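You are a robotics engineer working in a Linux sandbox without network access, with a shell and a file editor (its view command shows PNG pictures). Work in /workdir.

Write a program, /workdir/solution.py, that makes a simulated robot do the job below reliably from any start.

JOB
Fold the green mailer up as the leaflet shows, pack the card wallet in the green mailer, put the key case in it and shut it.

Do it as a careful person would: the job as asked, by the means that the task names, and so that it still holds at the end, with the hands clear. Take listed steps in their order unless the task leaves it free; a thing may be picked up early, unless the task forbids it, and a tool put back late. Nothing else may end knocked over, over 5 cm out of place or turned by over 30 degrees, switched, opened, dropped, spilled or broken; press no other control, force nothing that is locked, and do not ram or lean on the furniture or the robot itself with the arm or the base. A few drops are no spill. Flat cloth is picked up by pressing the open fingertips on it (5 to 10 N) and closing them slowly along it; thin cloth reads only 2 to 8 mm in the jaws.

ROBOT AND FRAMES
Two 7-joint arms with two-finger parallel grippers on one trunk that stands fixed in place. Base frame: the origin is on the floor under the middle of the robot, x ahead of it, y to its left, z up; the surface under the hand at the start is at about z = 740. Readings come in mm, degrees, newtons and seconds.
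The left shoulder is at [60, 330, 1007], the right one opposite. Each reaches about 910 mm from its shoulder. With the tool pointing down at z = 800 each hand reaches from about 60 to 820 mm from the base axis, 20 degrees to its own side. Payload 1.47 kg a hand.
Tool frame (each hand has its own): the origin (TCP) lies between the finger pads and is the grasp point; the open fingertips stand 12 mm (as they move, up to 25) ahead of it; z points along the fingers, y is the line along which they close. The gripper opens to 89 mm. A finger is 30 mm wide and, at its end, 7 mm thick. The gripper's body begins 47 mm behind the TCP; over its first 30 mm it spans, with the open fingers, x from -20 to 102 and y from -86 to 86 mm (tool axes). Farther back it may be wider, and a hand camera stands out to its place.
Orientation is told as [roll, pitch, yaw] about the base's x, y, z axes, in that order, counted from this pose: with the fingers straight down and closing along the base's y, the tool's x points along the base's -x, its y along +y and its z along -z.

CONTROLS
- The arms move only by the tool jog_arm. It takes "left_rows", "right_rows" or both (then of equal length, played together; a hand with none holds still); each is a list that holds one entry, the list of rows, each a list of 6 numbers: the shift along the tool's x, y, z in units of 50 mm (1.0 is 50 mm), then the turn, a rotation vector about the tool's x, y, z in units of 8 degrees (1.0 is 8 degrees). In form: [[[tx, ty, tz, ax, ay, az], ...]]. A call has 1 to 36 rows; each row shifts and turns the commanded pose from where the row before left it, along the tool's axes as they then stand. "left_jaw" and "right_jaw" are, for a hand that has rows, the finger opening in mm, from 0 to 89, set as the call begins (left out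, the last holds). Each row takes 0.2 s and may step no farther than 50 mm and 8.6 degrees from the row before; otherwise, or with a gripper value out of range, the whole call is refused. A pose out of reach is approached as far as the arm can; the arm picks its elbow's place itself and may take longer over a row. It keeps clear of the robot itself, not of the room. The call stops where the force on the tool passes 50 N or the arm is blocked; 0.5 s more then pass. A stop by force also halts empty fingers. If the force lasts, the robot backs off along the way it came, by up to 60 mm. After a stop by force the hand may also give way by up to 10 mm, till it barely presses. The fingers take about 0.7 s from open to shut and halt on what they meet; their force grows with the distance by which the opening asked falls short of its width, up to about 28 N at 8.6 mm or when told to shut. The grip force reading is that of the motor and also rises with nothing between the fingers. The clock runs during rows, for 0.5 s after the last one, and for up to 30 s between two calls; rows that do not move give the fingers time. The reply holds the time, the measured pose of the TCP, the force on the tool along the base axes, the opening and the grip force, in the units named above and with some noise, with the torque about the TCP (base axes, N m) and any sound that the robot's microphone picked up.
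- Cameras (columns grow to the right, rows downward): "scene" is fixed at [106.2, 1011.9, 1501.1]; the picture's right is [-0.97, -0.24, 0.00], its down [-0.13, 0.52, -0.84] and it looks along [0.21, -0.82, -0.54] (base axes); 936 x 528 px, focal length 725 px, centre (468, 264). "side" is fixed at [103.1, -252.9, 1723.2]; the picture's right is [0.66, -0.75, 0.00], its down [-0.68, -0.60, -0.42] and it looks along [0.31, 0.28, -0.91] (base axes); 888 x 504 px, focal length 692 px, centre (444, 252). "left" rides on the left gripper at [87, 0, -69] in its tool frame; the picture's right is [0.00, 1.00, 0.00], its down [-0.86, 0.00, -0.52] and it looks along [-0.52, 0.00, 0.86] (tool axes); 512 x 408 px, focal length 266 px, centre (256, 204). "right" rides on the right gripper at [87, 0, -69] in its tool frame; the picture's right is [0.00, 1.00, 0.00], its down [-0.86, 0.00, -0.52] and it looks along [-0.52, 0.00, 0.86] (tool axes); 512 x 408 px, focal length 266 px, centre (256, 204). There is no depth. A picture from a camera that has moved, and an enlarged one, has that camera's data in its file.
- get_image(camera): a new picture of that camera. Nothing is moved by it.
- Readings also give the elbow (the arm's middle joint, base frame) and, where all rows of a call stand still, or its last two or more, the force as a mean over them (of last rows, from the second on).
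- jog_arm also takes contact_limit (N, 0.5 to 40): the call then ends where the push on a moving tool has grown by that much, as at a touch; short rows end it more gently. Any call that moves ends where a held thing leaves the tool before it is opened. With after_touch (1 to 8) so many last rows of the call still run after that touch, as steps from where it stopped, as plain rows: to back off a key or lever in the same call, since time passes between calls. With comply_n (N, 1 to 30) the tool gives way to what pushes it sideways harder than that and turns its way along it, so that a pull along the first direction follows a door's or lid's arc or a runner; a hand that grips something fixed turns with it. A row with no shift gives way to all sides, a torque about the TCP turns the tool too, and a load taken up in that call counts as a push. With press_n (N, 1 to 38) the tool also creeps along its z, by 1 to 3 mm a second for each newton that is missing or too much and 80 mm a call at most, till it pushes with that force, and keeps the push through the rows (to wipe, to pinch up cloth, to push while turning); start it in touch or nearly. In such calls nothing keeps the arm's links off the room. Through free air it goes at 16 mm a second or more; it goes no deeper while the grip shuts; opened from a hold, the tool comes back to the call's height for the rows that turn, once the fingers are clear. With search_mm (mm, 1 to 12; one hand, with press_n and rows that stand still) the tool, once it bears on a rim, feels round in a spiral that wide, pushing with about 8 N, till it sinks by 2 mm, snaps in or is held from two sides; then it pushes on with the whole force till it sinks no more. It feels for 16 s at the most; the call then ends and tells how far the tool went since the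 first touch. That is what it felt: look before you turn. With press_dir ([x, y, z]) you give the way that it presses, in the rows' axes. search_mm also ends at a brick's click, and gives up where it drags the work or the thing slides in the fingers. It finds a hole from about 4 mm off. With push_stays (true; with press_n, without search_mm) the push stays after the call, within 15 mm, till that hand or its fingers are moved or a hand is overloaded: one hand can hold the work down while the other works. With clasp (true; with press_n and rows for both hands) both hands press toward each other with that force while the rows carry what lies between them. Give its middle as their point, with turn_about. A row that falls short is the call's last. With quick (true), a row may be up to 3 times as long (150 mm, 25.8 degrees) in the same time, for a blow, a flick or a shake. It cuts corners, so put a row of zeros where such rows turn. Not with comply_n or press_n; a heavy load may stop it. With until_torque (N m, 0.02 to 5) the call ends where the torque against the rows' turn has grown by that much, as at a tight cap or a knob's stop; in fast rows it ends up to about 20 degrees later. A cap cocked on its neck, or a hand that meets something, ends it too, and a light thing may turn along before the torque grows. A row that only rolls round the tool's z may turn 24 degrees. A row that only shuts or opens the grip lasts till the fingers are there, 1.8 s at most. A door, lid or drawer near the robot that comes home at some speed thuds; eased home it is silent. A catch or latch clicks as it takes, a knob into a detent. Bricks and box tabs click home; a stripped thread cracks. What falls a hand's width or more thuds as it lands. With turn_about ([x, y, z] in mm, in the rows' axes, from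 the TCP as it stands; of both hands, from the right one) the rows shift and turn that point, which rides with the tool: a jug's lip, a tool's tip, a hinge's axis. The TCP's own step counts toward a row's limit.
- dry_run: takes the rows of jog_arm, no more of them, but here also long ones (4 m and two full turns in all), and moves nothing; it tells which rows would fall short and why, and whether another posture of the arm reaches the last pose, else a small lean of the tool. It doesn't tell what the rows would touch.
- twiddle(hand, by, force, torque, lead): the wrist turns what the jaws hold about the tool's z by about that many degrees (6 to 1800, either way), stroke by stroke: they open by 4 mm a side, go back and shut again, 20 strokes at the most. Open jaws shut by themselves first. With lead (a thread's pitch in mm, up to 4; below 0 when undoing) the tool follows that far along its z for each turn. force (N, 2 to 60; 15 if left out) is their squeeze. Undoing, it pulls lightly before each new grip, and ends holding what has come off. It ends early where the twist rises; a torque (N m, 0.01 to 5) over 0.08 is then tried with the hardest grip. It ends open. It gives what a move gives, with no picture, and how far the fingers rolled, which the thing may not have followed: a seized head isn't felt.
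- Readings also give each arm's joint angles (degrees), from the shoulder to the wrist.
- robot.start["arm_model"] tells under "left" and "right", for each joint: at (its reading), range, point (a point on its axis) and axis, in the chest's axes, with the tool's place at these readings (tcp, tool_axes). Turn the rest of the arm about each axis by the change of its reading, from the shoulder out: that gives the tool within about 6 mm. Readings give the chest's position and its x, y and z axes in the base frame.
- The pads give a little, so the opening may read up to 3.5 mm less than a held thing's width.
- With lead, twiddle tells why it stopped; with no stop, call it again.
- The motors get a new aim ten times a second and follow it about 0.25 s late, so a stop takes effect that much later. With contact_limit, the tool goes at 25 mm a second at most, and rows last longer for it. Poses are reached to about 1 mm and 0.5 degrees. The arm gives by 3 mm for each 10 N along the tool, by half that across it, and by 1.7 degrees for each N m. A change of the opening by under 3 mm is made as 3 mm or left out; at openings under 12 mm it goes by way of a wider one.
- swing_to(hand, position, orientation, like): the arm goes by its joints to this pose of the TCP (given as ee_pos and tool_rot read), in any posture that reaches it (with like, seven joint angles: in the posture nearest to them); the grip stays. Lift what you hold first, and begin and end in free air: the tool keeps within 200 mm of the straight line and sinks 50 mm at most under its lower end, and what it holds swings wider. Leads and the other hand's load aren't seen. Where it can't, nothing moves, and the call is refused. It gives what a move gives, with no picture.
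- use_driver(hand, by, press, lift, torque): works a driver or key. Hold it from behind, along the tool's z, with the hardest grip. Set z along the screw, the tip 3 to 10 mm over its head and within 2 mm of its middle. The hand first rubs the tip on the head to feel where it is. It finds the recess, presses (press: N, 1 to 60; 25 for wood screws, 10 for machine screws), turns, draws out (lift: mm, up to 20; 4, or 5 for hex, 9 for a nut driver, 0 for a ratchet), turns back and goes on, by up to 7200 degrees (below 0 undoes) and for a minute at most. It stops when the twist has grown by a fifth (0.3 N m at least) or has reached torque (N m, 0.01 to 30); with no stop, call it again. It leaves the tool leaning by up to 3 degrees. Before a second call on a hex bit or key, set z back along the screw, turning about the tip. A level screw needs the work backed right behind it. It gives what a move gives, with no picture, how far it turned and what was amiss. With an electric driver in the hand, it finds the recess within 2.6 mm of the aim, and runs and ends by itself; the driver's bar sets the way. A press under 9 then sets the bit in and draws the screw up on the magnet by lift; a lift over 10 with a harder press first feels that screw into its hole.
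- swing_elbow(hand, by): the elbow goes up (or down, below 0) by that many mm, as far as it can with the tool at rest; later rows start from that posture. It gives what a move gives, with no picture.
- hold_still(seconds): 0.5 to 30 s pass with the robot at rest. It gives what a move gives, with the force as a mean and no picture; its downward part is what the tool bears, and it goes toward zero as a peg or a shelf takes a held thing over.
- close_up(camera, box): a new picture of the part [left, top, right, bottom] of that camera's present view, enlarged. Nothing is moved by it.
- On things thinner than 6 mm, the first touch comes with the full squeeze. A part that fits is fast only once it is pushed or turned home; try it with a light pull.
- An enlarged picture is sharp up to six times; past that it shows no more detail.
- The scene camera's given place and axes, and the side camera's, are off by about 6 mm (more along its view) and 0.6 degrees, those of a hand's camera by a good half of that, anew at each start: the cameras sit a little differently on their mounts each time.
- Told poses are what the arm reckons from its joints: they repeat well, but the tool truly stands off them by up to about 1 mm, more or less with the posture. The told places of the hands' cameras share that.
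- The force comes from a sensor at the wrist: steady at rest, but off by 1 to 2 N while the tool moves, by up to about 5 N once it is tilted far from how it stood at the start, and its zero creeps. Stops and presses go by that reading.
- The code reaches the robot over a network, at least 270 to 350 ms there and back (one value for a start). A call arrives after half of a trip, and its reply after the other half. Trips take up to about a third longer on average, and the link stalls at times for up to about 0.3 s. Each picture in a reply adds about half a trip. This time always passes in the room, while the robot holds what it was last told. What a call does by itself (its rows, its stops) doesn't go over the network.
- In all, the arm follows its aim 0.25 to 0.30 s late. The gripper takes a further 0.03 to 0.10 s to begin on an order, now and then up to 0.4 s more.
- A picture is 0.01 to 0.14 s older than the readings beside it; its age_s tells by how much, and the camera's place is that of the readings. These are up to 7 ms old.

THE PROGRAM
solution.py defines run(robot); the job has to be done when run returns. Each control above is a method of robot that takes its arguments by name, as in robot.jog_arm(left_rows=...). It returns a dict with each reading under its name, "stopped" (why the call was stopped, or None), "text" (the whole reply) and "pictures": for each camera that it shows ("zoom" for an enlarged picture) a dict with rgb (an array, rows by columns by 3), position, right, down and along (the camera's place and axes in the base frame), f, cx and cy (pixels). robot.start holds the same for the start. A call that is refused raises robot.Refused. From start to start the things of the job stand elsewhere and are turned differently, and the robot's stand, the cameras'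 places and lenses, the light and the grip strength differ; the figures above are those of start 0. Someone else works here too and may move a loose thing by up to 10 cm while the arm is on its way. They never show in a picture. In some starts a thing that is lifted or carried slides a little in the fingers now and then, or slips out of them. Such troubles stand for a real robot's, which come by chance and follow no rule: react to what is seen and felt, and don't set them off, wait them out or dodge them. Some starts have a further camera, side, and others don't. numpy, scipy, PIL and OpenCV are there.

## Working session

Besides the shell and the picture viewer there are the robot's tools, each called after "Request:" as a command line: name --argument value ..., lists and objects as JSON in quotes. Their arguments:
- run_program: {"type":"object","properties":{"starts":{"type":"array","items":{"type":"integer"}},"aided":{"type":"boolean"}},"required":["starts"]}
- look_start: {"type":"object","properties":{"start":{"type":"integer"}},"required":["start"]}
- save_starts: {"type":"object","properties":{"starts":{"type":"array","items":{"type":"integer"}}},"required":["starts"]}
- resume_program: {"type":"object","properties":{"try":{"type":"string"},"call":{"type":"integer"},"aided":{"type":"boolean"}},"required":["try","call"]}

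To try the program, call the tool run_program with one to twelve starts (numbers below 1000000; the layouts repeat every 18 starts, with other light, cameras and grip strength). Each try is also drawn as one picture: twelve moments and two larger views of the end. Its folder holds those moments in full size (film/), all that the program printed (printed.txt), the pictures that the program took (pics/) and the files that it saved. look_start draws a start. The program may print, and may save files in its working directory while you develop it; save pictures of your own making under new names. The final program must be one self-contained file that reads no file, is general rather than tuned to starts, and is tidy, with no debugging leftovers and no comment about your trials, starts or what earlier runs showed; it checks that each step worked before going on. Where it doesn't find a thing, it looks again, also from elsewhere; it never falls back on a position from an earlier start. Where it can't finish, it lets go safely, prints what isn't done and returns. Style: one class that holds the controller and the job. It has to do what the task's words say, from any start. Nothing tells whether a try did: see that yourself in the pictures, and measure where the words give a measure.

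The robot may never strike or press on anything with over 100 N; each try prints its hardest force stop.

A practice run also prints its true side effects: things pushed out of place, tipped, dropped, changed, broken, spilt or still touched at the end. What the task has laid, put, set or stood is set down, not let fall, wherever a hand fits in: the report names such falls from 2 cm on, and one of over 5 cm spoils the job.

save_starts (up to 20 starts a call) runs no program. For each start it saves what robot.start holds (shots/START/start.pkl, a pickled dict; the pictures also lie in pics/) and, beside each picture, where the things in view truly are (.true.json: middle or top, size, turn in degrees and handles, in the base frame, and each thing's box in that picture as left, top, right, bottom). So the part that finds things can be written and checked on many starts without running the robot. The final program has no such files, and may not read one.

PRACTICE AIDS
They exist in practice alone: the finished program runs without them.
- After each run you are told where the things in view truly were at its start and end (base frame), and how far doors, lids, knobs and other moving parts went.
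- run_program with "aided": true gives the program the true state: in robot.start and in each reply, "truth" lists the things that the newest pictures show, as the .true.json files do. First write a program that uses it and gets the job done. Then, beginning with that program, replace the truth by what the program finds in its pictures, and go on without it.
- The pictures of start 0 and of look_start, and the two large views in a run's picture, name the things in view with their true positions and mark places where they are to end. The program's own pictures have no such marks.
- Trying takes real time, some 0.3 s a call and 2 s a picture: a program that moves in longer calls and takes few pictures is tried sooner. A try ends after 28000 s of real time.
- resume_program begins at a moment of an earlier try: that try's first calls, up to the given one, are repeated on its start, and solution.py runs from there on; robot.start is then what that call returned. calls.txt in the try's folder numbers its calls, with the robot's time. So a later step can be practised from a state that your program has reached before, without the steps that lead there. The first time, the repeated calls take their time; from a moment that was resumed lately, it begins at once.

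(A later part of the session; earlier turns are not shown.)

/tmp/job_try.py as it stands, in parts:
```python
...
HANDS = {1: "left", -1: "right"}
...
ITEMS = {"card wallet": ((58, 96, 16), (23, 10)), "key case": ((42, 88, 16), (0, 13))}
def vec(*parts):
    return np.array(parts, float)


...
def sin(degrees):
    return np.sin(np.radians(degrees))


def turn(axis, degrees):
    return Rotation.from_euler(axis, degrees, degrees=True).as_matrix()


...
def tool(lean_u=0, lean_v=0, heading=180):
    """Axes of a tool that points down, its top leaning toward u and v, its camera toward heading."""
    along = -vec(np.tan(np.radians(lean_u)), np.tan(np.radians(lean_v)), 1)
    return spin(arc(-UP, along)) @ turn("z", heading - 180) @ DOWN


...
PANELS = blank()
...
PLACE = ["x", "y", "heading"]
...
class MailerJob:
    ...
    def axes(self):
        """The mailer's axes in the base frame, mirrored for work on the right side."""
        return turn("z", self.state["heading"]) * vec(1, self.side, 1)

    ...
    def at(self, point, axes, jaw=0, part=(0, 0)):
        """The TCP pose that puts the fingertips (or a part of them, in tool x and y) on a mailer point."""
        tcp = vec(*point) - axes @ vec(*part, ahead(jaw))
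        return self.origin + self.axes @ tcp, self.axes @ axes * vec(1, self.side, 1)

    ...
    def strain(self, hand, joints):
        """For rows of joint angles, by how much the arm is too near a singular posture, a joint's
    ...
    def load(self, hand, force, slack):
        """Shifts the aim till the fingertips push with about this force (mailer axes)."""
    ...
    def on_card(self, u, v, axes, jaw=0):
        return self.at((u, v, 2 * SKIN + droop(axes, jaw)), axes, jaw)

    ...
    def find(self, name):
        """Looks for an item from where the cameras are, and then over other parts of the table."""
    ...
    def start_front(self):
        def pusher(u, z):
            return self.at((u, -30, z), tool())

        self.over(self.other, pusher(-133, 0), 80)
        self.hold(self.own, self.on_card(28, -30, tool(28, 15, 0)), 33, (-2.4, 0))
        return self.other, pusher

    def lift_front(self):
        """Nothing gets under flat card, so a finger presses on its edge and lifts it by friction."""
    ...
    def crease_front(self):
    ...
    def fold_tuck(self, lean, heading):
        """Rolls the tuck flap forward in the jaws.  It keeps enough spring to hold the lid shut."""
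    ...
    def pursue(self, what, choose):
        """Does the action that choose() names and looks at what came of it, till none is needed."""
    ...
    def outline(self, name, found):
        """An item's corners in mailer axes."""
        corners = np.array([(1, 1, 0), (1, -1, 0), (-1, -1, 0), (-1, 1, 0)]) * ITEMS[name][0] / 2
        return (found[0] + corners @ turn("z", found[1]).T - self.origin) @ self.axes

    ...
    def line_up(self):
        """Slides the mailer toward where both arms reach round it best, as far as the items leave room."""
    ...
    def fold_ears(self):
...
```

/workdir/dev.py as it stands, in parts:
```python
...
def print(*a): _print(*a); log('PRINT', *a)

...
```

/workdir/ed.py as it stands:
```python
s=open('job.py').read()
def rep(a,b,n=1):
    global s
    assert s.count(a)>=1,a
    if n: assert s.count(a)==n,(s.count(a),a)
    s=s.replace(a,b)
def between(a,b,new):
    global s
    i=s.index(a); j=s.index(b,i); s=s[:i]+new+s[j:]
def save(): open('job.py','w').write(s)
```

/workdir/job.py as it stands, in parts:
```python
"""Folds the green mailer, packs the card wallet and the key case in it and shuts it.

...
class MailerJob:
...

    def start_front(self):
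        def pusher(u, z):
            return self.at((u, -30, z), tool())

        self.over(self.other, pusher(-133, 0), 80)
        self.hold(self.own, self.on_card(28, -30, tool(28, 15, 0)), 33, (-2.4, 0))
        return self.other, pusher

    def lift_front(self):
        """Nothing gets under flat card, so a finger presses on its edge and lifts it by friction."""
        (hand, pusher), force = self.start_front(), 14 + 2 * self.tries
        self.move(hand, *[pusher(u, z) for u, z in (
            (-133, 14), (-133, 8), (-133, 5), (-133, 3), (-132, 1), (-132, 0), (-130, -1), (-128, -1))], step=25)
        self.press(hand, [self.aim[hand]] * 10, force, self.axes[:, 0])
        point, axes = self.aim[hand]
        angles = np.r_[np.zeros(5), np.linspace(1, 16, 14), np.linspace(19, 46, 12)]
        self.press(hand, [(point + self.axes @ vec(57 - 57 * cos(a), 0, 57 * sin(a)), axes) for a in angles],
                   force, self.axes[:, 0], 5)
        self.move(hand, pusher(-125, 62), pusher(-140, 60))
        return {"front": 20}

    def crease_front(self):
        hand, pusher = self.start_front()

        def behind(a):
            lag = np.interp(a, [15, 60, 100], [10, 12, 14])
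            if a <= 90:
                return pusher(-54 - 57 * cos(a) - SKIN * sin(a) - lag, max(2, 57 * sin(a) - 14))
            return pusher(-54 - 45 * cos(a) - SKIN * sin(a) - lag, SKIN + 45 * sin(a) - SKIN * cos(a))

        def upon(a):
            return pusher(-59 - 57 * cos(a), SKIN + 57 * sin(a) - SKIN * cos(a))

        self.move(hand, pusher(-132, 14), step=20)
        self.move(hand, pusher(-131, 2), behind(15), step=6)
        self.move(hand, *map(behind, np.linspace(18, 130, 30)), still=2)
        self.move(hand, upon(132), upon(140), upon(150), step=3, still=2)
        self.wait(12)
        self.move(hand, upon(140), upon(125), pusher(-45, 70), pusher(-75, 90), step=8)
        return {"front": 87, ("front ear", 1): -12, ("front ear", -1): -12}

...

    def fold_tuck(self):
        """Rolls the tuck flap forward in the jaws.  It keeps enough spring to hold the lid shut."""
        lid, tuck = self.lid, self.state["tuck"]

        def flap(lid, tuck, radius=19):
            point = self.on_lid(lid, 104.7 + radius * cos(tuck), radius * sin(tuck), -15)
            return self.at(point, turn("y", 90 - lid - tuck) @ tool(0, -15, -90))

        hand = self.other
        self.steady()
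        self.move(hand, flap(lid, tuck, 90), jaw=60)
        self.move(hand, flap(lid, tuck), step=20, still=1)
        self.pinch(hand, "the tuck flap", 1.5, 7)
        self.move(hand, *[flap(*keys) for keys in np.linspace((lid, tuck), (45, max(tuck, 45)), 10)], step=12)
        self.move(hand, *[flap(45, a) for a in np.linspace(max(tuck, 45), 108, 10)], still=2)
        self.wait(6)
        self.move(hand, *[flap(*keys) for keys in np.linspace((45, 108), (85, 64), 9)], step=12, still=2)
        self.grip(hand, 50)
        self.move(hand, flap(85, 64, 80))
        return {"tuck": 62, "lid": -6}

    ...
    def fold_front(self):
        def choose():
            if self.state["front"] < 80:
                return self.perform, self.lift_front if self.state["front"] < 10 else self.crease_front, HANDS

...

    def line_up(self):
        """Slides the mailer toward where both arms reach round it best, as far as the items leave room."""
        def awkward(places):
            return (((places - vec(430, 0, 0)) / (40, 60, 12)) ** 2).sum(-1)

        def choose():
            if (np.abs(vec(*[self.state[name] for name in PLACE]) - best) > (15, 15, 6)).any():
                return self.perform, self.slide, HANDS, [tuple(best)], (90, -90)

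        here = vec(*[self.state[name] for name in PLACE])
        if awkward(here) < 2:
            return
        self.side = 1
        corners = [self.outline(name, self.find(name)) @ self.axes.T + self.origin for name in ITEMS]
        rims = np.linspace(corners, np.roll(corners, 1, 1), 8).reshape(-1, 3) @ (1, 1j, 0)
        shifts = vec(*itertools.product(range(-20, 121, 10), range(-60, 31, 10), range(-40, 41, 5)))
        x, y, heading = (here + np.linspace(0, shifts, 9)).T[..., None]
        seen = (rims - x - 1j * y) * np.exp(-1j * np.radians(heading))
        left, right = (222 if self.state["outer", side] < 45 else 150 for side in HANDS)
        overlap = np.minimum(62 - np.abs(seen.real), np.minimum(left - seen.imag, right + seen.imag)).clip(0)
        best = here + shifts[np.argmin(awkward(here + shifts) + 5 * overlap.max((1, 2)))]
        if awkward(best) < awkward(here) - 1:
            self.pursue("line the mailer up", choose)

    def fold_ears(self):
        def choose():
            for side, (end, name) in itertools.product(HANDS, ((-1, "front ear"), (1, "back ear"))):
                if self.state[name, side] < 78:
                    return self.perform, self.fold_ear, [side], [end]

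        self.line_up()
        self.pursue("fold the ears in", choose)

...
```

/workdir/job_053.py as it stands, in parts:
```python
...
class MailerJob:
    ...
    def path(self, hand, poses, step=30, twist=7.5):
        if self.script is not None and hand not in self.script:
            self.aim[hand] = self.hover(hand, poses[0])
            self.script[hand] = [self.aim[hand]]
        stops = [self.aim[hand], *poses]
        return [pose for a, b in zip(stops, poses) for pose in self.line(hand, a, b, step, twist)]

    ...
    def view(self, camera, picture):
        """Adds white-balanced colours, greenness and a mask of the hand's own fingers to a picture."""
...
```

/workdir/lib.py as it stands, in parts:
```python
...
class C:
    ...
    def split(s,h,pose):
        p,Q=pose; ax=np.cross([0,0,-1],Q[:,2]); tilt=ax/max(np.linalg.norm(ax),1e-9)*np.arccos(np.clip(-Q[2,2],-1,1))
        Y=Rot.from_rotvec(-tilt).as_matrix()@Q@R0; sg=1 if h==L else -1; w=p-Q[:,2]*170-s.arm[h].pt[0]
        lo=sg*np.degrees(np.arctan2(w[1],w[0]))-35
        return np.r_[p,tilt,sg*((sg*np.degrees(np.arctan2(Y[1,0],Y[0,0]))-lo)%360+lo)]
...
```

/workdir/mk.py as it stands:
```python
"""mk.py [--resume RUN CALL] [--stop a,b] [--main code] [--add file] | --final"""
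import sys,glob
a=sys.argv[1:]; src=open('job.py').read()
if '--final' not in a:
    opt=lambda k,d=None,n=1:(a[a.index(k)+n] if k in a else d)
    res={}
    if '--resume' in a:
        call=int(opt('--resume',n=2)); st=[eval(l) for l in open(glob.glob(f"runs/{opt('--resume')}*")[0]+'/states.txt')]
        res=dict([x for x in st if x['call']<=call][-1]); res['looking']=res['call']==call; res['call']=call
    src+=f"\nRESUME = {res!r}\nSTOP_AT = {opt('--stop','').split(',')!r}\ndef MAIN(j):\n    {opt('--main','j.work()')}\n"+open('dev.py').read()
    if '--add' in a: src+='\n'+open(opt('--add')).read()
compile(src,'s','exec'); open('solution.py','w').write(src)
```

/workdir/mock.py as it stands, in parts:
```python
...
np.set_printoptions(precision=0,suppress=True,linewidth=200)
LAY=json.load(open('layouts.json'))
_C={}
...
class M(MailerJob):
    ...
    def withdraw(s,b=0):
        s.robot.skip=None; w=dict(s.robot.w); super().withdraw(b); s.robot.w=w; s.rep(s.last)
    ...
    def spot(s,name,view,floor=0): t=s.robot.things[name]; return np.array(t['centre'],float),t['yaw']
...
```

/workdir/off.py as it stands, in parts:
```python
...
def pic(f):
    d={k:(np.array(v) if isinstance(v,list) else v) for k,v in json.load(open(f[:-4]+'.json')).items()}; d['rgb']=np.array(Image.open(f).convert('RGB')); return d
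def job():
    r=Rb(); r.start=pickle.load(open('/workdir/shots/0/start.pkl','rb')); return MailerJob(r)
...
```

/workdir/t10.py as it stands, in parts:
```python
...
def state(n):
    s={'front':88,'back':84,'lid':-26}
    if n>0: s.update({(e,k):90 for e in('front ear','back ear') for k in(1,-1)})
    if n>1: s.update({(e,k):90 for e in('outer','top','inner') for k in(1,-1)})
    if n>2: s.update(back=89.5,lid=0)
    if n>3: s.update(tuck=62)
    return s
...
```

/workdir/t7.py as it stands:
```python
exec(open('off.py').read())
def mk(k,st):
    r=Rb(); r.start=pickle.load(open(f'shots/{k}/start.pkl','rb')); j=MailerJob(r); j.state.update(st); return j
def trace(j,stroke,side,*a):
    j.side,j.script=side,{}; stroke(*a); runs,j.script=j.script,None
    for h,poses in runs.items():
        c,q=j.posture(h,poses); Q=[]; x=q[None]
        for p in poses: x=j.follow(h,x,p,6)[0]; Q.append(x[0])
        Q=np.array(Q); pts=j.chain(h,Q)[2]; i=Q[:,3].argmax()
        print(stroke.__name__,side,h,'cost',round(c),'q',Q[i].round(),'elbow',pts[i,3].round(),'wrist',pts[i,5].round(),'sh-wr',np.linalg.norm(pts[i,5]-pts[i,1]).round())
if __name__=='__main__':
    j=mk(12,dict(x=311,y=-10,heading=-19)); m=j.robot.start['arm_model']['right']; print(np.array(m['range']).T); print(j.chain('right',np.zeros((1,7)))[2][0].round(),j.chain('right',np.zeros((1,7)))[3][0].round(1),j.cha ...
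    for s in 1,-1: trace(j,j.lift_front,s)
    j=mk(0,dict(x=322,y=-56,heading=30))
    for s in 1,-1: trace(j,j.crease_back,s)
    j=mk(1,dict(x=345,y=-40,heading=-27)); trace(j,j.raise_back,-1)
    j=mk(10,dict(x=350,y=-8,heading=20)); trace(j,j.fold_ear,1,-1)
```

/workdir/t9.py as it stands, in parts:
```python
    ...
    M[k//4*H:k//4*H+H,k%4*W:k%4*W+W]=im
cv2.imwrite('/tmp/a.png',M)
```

```bash
cd /workdir && python3 - <<'E'
exec(open('ed.py').read())
rep('    def fold_tuck(self):','    def fold_tuck(self):')
rep('turn("y", 90 - lid - tuck) @ tool(0, -15, -90))','turn("y", 90 - lid - tuck) @ tool(0, -18, 90))')
between('    def line_up(self','    def fold_ears(self','''    def line_up(self):
        """Slides the mailer toward where both arms reach round it best, as far as the items leave room."""
        def awkward(places):
            x, y, heading = places.T
            cramped = 435 + 290 * np.abs(sin(heading)) - x
            return (cramped.clip(0) / 20) ** 2 + ((x - 450) / 60) ** 2 + (y / 60) ** 2 + (heading / 15) ** 2

        def choose():
            if (np.abs(vec(*[self.state[name] for name in PLACE]) - best) > (15, 15, 6)).any():
                return self.perform, self.slide, HANDS, [tuple(best)], (90, -90)

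        here = vec(*[self.state[name] for name in PLACE])
        if awkward(here) < 1.5:
            return
        self.side = 1
        corners = [self.outline(name, self.find(name)) @ self.axes.T + self.origin for name in ITEMS]
        rims = np.linspace(corners, np.roll(corners, 1, 1), 8).reshape(-1, 3) @ (1, 1j, 0)
        shifts = vec(*itertools.product(range(-20, 141, 10), range(-60, 31, 10), range(-40, 41, 4)))
        x, y, heading = (here + np.linspace(0, shifts, 9)).T[..., None]
        seen = (rims - x - 1j * y) * np.exp(-1j * np.radians(heading))
        left, right = (218 if self.state["outer", side] < 45 else 170 for side in HANDS)
        overlap = np.minimum(56 - np.abs(seen.real), np.minimum(left - seen.imag, right + seen.imag)).clip(0)
        best = here + shifts[np.argmin(awkward(here + shifts) + (overlap.max((1, 2)) / 4) ** 2)]
        if awkward(best) < awkward(here) - 1:
            self.pursue("line the mailer up", choose)

''')
save()
E
cat > t12.py <<'E'
exec(open('t7.py').read().split("def trace")[0])
L=json.load(open('layouts.json'))
S=0.42; W,H=int(900*S),int(620*S); M=np.full((H*5,W*4,3),255,np.uint8)
for k in range(18):
    im=np.full((H,W,3),255,np.uint8); P=lambda p:np.int32(np.c_[(480-p[:,1])*S,(760-p[:,0])*S])
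    l=L[str(k)]; m=l['green mailer']; R=turn('z',m['yaw']+90)[:2,:2]; c=np.array(m['centre'][:2])
    for n,(_,_,_,o) in PANELS.items(): cv2.fillPoly(im,[P(np.array(o)@R.T+c)],(170,220,170))
    for n,t in l.items():
        if 'mailer' in n or 'size' not in t: continue
        q=np.array([(1,1),(1,-1),(-1,-1),(-1,1)])*np.array(t['size'][:2])/2@turn('z',t['yaw'])[:2,:2].T+t['centre'][:2]
        cv2.fillPoly(im,[P(q)],(0,120,255) if 'wallet' in n else (40,40,180) if 'key' in n else (120,120,120))
    j=mk(0,dict(x=c[0]-10*R[0,0],y=c[1]-10*R[1,0],heading=m['yaw']+90)); j.find=lambda n:(np.array(l[n]['centre'],float),l[n]['yaw'])
    out=[]; here=vec(*[j.state[n] for n in PLACE]); j.pursue=lambda w,ch:out.append(ch()[3][0]); j.line_up()
    print(k,here,out and vec(*out[0]))
    for p in np.linspace(here,out[0],4)[1:] if out else []:
        cv2.polylines(im,[P(np.array([(55,149),(48,213),(-48,213),(-55,149),(-55,-149),(-48,-213),(48,-213),(55,-149)])@turn('z',p[2])[:2,:2].T+p[:2])],True,(200,0,0),1)
    cv2.putText(im,str(k),(5,20),0,0.7,(0,0,0),2); im[-1]=0; im[:,-1]=0
    M[k//4*H:k//4*H+H,k%4*W:k%4*W+W]=im
cv2.imwrite('/tmp/a.png',M)
E
python3 t12.py
```

```text
0 [324.3 -61.   30. ] [454.3 -31.   -2. ]
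1 [353.1 -43.5 -27. ] [453.1 -13.5   1. ]
2 [358.6  15.4 -33. ] [448.6  -4.6  -1. ]
3 [363.7 -61.7  22. ] [443.7 -31.7  -2. ]
4 [352.4  91.2 -31. ] [442.4  31.2   1. ]
5 [425.7 103.4  21. ] [435.7  93.4   1. ]
6 [308.   -7.7   4. ] [428.   22.3   0. ]
7 [441.7  -5.7  22. ] [451.7   4.3  -2. ]
8 [328.2  -0.9 -12. ] [448.2   9.1   0. ]
9 [369.1 -18.4   8. ] [479.1 -58.4   4. ]
10 [352.7  -7.6  21. ] [452.7   2.4   1. ]
11 [349.   14.5   3. ] [449.    4.5  -1. ]
12 [305.5  -9.7 -19. ] [445.5  -9.7  -3. ]
13 [437.  29.   0.] []
14 [408.3 -22.8 -13. ] [448.3  -2.8  -1. ]
15 [309.5 -60.1  18. ] [449.5 -50.1   2. ]
16 [423.3  22.6 -15. ] [453.3  12.6   1. ]
17 [470.  -2.  37.] [530.  28.  17.]
```

```bash
cd /workdir
cat > t13.py <<'E'
exec(open('off.py').read())
j=job(); j.state.update(x=434,y=-2,heading=21)
for f in sorted(glob.glob('runs/053_start7/pics/*_[lr]*.png'))[-26:]:
    cam='left' if 'left' in f else 'right'; r=j.spot('card wallet',j.view(cam,pic(f)),3); print(os.path.basename(f),r and (r[0],round(float(r[1])%180)))
E
python3 t13.py; time python3 mock.py 2>&1 | grep -v "^done" | sed -E 's/ +/ /g; s/\[ /[/g; s/\. / /g; s/\.\]/]/g; s/\| stroke-1: card wallet:3//'
```

```text
072_left.png (array([555.1, 236.2, 751. ]), 7)
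092_left.png (array([370.4, 160.1, 751. ]), 111)
093_right.png (array([366.9, 173.7, 751. ]), 109)
094_left.png (array([370.4, 160.1, 751. ]), 111)
182_left.png (array([367.6, 157. , 751. ]), 110)
183_right.png (array([365.4, 172.3, 751. ]), 110)
184_left.png (array([367.8, 157.2, 751. ]), 110)
185_right.png (array([364.9, 172.3, 751. ]), 111)
188_left.png (array([373. , 158.8, 751. ]), 110)
196_left.png (array([367.6, 157.2, 751. ]), 110)
197_right.png (array([364.5, 170.8, 751. ]), 108)
198_left.png (array([367.8, 157.1, 751. ]), 110)
199_right.png (array([364.2, 170.9, 751. ]), 108)
202_left.png (array([372.8, 157.8, 751. ]), 108)
209_left.png (array([370. , 157.7, 751. ]), 110)
211_right.png (array([363.8, 173.4, 751. ]), 111)
212_left.png (array([369.1, 157.5, 751. ]), 111)
213_right.png (array([364. , 173.5, 751. ]), 111)
216_left.png (array([372.8, 158.5, 751. ]), 110)
223_left.png (array([367.9, 157.1, 751. ]), 110)
224_right.png (array([363.8, 173.4, 751. ]), 111)
225_left.png (array([368.4, 157.3, 751. ]), 110)
226_right.png (array([364. , 173.5, 751. ]), 111)
230_left.png (array([372.9, 158.6, 751. ]), 110)
237_left.png (array([367.7, 157.1, 751. ]), 111)
238_right.png (array([364. , 172.9, 751. ]), 110)
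0 t1059 calls381 cpu22 | crease_front-1: hands4 arms115 | slide+1: ->[453 -26 -2] 
1 t1061 calls381 cpu21 | slide+1: ->[452 -18 1] | fold_ear+1: card wallet:0 
2 t1048 calls379 cpu21 | crease_front+1: hands4 | slide+1: ->[447 0 -1] | stroke+1: cost17 fold13 | stroke-1: fold6 card wallet:3
3 t1057 calls381 cpu18 | slide+1: ->[453 -38 -2] 
4 t1055 calls380 cpu18 | crease_front+1: hands3 arms113 | slide+1: ->[441 26 1] 
5 t1080 calls392 cpu18 | slide+1: ->[435 87 1] | slide+1: ->[445 47 1] 
6 t1060 calls381 cpu17 | slide+1: ->[428 23 0] 
7 t1128 calls419 cpu18 | slide+1: ->[451 -2 -2] 
8 t1054 calls380 cpu18 | slide+1: ->[448 -3 0] 
9 t1082 calls392 cpu19 | slide+1: ->[419 -57 0] | slide+1: ->[449 -27 0] 
10 t1046 calls379 cpu19 | slide+1: ->[442 6 1] 
11 t1055 calls380 cpu19 | slide+1: ->[449 5 -1] | stroke+1: fold6 
12 t1053 calls380 cpu21 | crease_front-1: hands4 | slide+1: ->[455 -13 1] 
13 t1025 calls368 cpu19 
14 t1052 calls380 cpu19 | crease_back-1: hands3 | slide+1: ->[448 -5 -1] | fold_ear+1: card wallet:0 
15 t1049 calls379 cpu21 | lift_front-1: plate5 | crease_front-1: plate2 hands4 arms116 | slide+1: ->[449 -57 -2] 
16 t1046 calls379 cpu17 | crease_back-1: hands4 | slide+1: ->[453 10 -3] 
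17 t1134 calls419 cpu19 | slide+1: ->[458 34 5] 
real	2m55.936s
user	5m42.402s
sys	0m1.400s
```

```bash
cd /workdir && python3 - <<'E'
exec(open('ed.py').read())
between('    def line_up(self','    def fold_ears(self','''    def line_up(self):
        """Slides the mailer toward where both arms reach round it best, as far as the items leave room."""
        def overlap(seen, depth, left, right):
            return np.minimum(depth - np.abs(seen.real), np.minimum(left - seen.imag, right + seen.imag)).clip(0)

        def choose():
            if (np.abs(vec(*[self.state[name] for name in PLACE]) - best) > (15, 15, 6)).any():
                return self.perform, self.slide, HANDS, [tuple(best)], (90, -90)

        self.side, here = 1, vec(*[self.state[name] for name in PLACE])
        corners = [self.outline(name, self.find(name)) @ self.axes.T + self.origin for name in ITEMS]
        rims = np.linspace(corners, np.roll(corners, 1, 1), 8).reshape(-1, 3) @ (1, 1j, 0)
        shifts = vec((0, 0, 0), *itertools.product(range(-20, 141, 10), range(-60, 31, 10), range(-40, 41, 4)))
        x, y, heading = (here + np.linspace(0, shifts, 9)).T[..., None]
        seen = (rims - x - 1j * y) * np.exp(-1j * np.radians(heading))      # the items, all along each way
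        swept = overlap(seen, 56, *[218 if self.state["outer", side] < 45 else 110 for side in HANDS]).max((1, 2))
        crowded = overlap(seen[:, -1], 110, 165, 165).max(1)
        x, y, heading = (here + shifts).T
        cramped = (435 + 290 * np.abs(sin(heading)) - x).clip(0)
        cost = np.square([swept / 4, crowded / 5, cramped / 20, (x - 450) / 60, y / 60, heading / 15]).sum(0)
        best = here + shifts[cost.argmin()]
        if cost[0] > cost.min() + 1.5:
            self.pursue("line the mailer up", choose)

''')
rep('''    def start_front(self):
        def pusher(u, z):
            return self.at((u, -30, z), tool())
''','''    def start_front(self, v):
        def pusher(u, z):
            return self.at((u, v, z), tool())
''')
rep('self.on_card(28, -30, tool(28, 15, 0))','self.on_card(28, v, tool(28, 15, 0))')
rep('def lift_front(self):','def lift_front(self, v):')
rep('def crease_front(self):','def crease_front(self, v):')
rep('self.start_front()','self.start_front(v)',2)
rep('else self.crease_front, HANDS','else self.crease_front, HANDS, (-30, 25)')
save()
E
python3 t12.py; time python3 mock.py 0 1 2 6 12 14 15 17 2>&1 | grep -v "^done" | sed -E 's/ +/ /g; s/\[ /[/g; s/\. / /g; s/\.\]/]/g; s/\| stroke-1: card wallet:3//'
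```

```text
0 [324.3 -61.   30. ] [454.3 -31.   -2. ]
1 [353.1 -43.5 -27. ] [423.1 -13.5   1. ]
2 [358.6  15.4 -33. ] [448.6  -4.6  -1. ]
3 [363.7 -61.7  22. ] [443.7 -31.7  -2. ]
4 [352.4  91.2 -31. ] [442.4  31.2   1. ]
5 [425.7 103.4  21. ] [435.7  93.4   1. ]
6 [308.   -7.7   4. ] [428.   22.3   0. ]
7 [441.7  -5.7  22. ] [451.7   4.3  -2. ]
8 [328.2  -0.9 -12. ] [448.2   9.1   0. ]
9 [369.1 -18.4   8. ] [479.1 -58.4   4. ]
10 [352.7  -7.6  21. ] [452.7   2.4   1. ]
11 [349.   14.5   3. ] [449.    4.5  -1. ]
12 [305.5  -9.7 -19. ] [445.5  -9.7  -3. ]
13 [437.  29.   0.] []
14 [408.3 -22.8 -13. ] [448.3 -22.8   3. ]
15 [309.5 -60.1  18. ] [449.5 -50.1   2. ]
16 [423.3  22.6 -15. ] [453.3  12.6   1. ]
17 [470.  -2.  37.] [530.  28.  17.]
0 t1057 calls385 cpu22 | slide+1: ->[453 -26 -2] 
1 t1055 calls384 cpu21 | slide+1: ->[422 -18 1] | fold_ear+1: card wallet:3 
2 t1048 calls383 cpu22 | crease_front+1: hands4 | slide+1: ->[447 0 -1] | stroke+1: cost17 fold13 | stroke-1: fold6 card wallet:3
6 t1060 calls385 cpu19 | slide+1: ->[428 23 0] 
12 t1054 calls384 cpu22 | crease_front+1: arms117 | slide+1: ->[455 -13 1] 
14 t1052 calls384 cpu21 | crease_back-1: hands3 | slide+1: ->[448 -15 3] | fold_ear+1: card wallet:1 
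15 t1047 calls383 cpu22 | slide+1: ->[449 -57 -2] 
17 t1134 calls423 cpu22 | slide+1: ->[458 34 5] 
real	1m26.413s
user	2m47.343s
sys	0m1.125s
```

```bash
cd /workdir && python3 - <<'E'
exec(open('ed.py').read())
rep('overlap(seen[:, -1], 110, 165, 165)','overlap(seen[:, -1], 115, 180, 180)')
save()
E
python3 t12.py | sed -n '2p;15p'; python3 mk.py
```

```text
1 [353.1 -43.5 -27. ] [413.1 -13.5   1. ]
14 [408.3 -22.8 -13. ] [438.3  -2.8   3. ]
```

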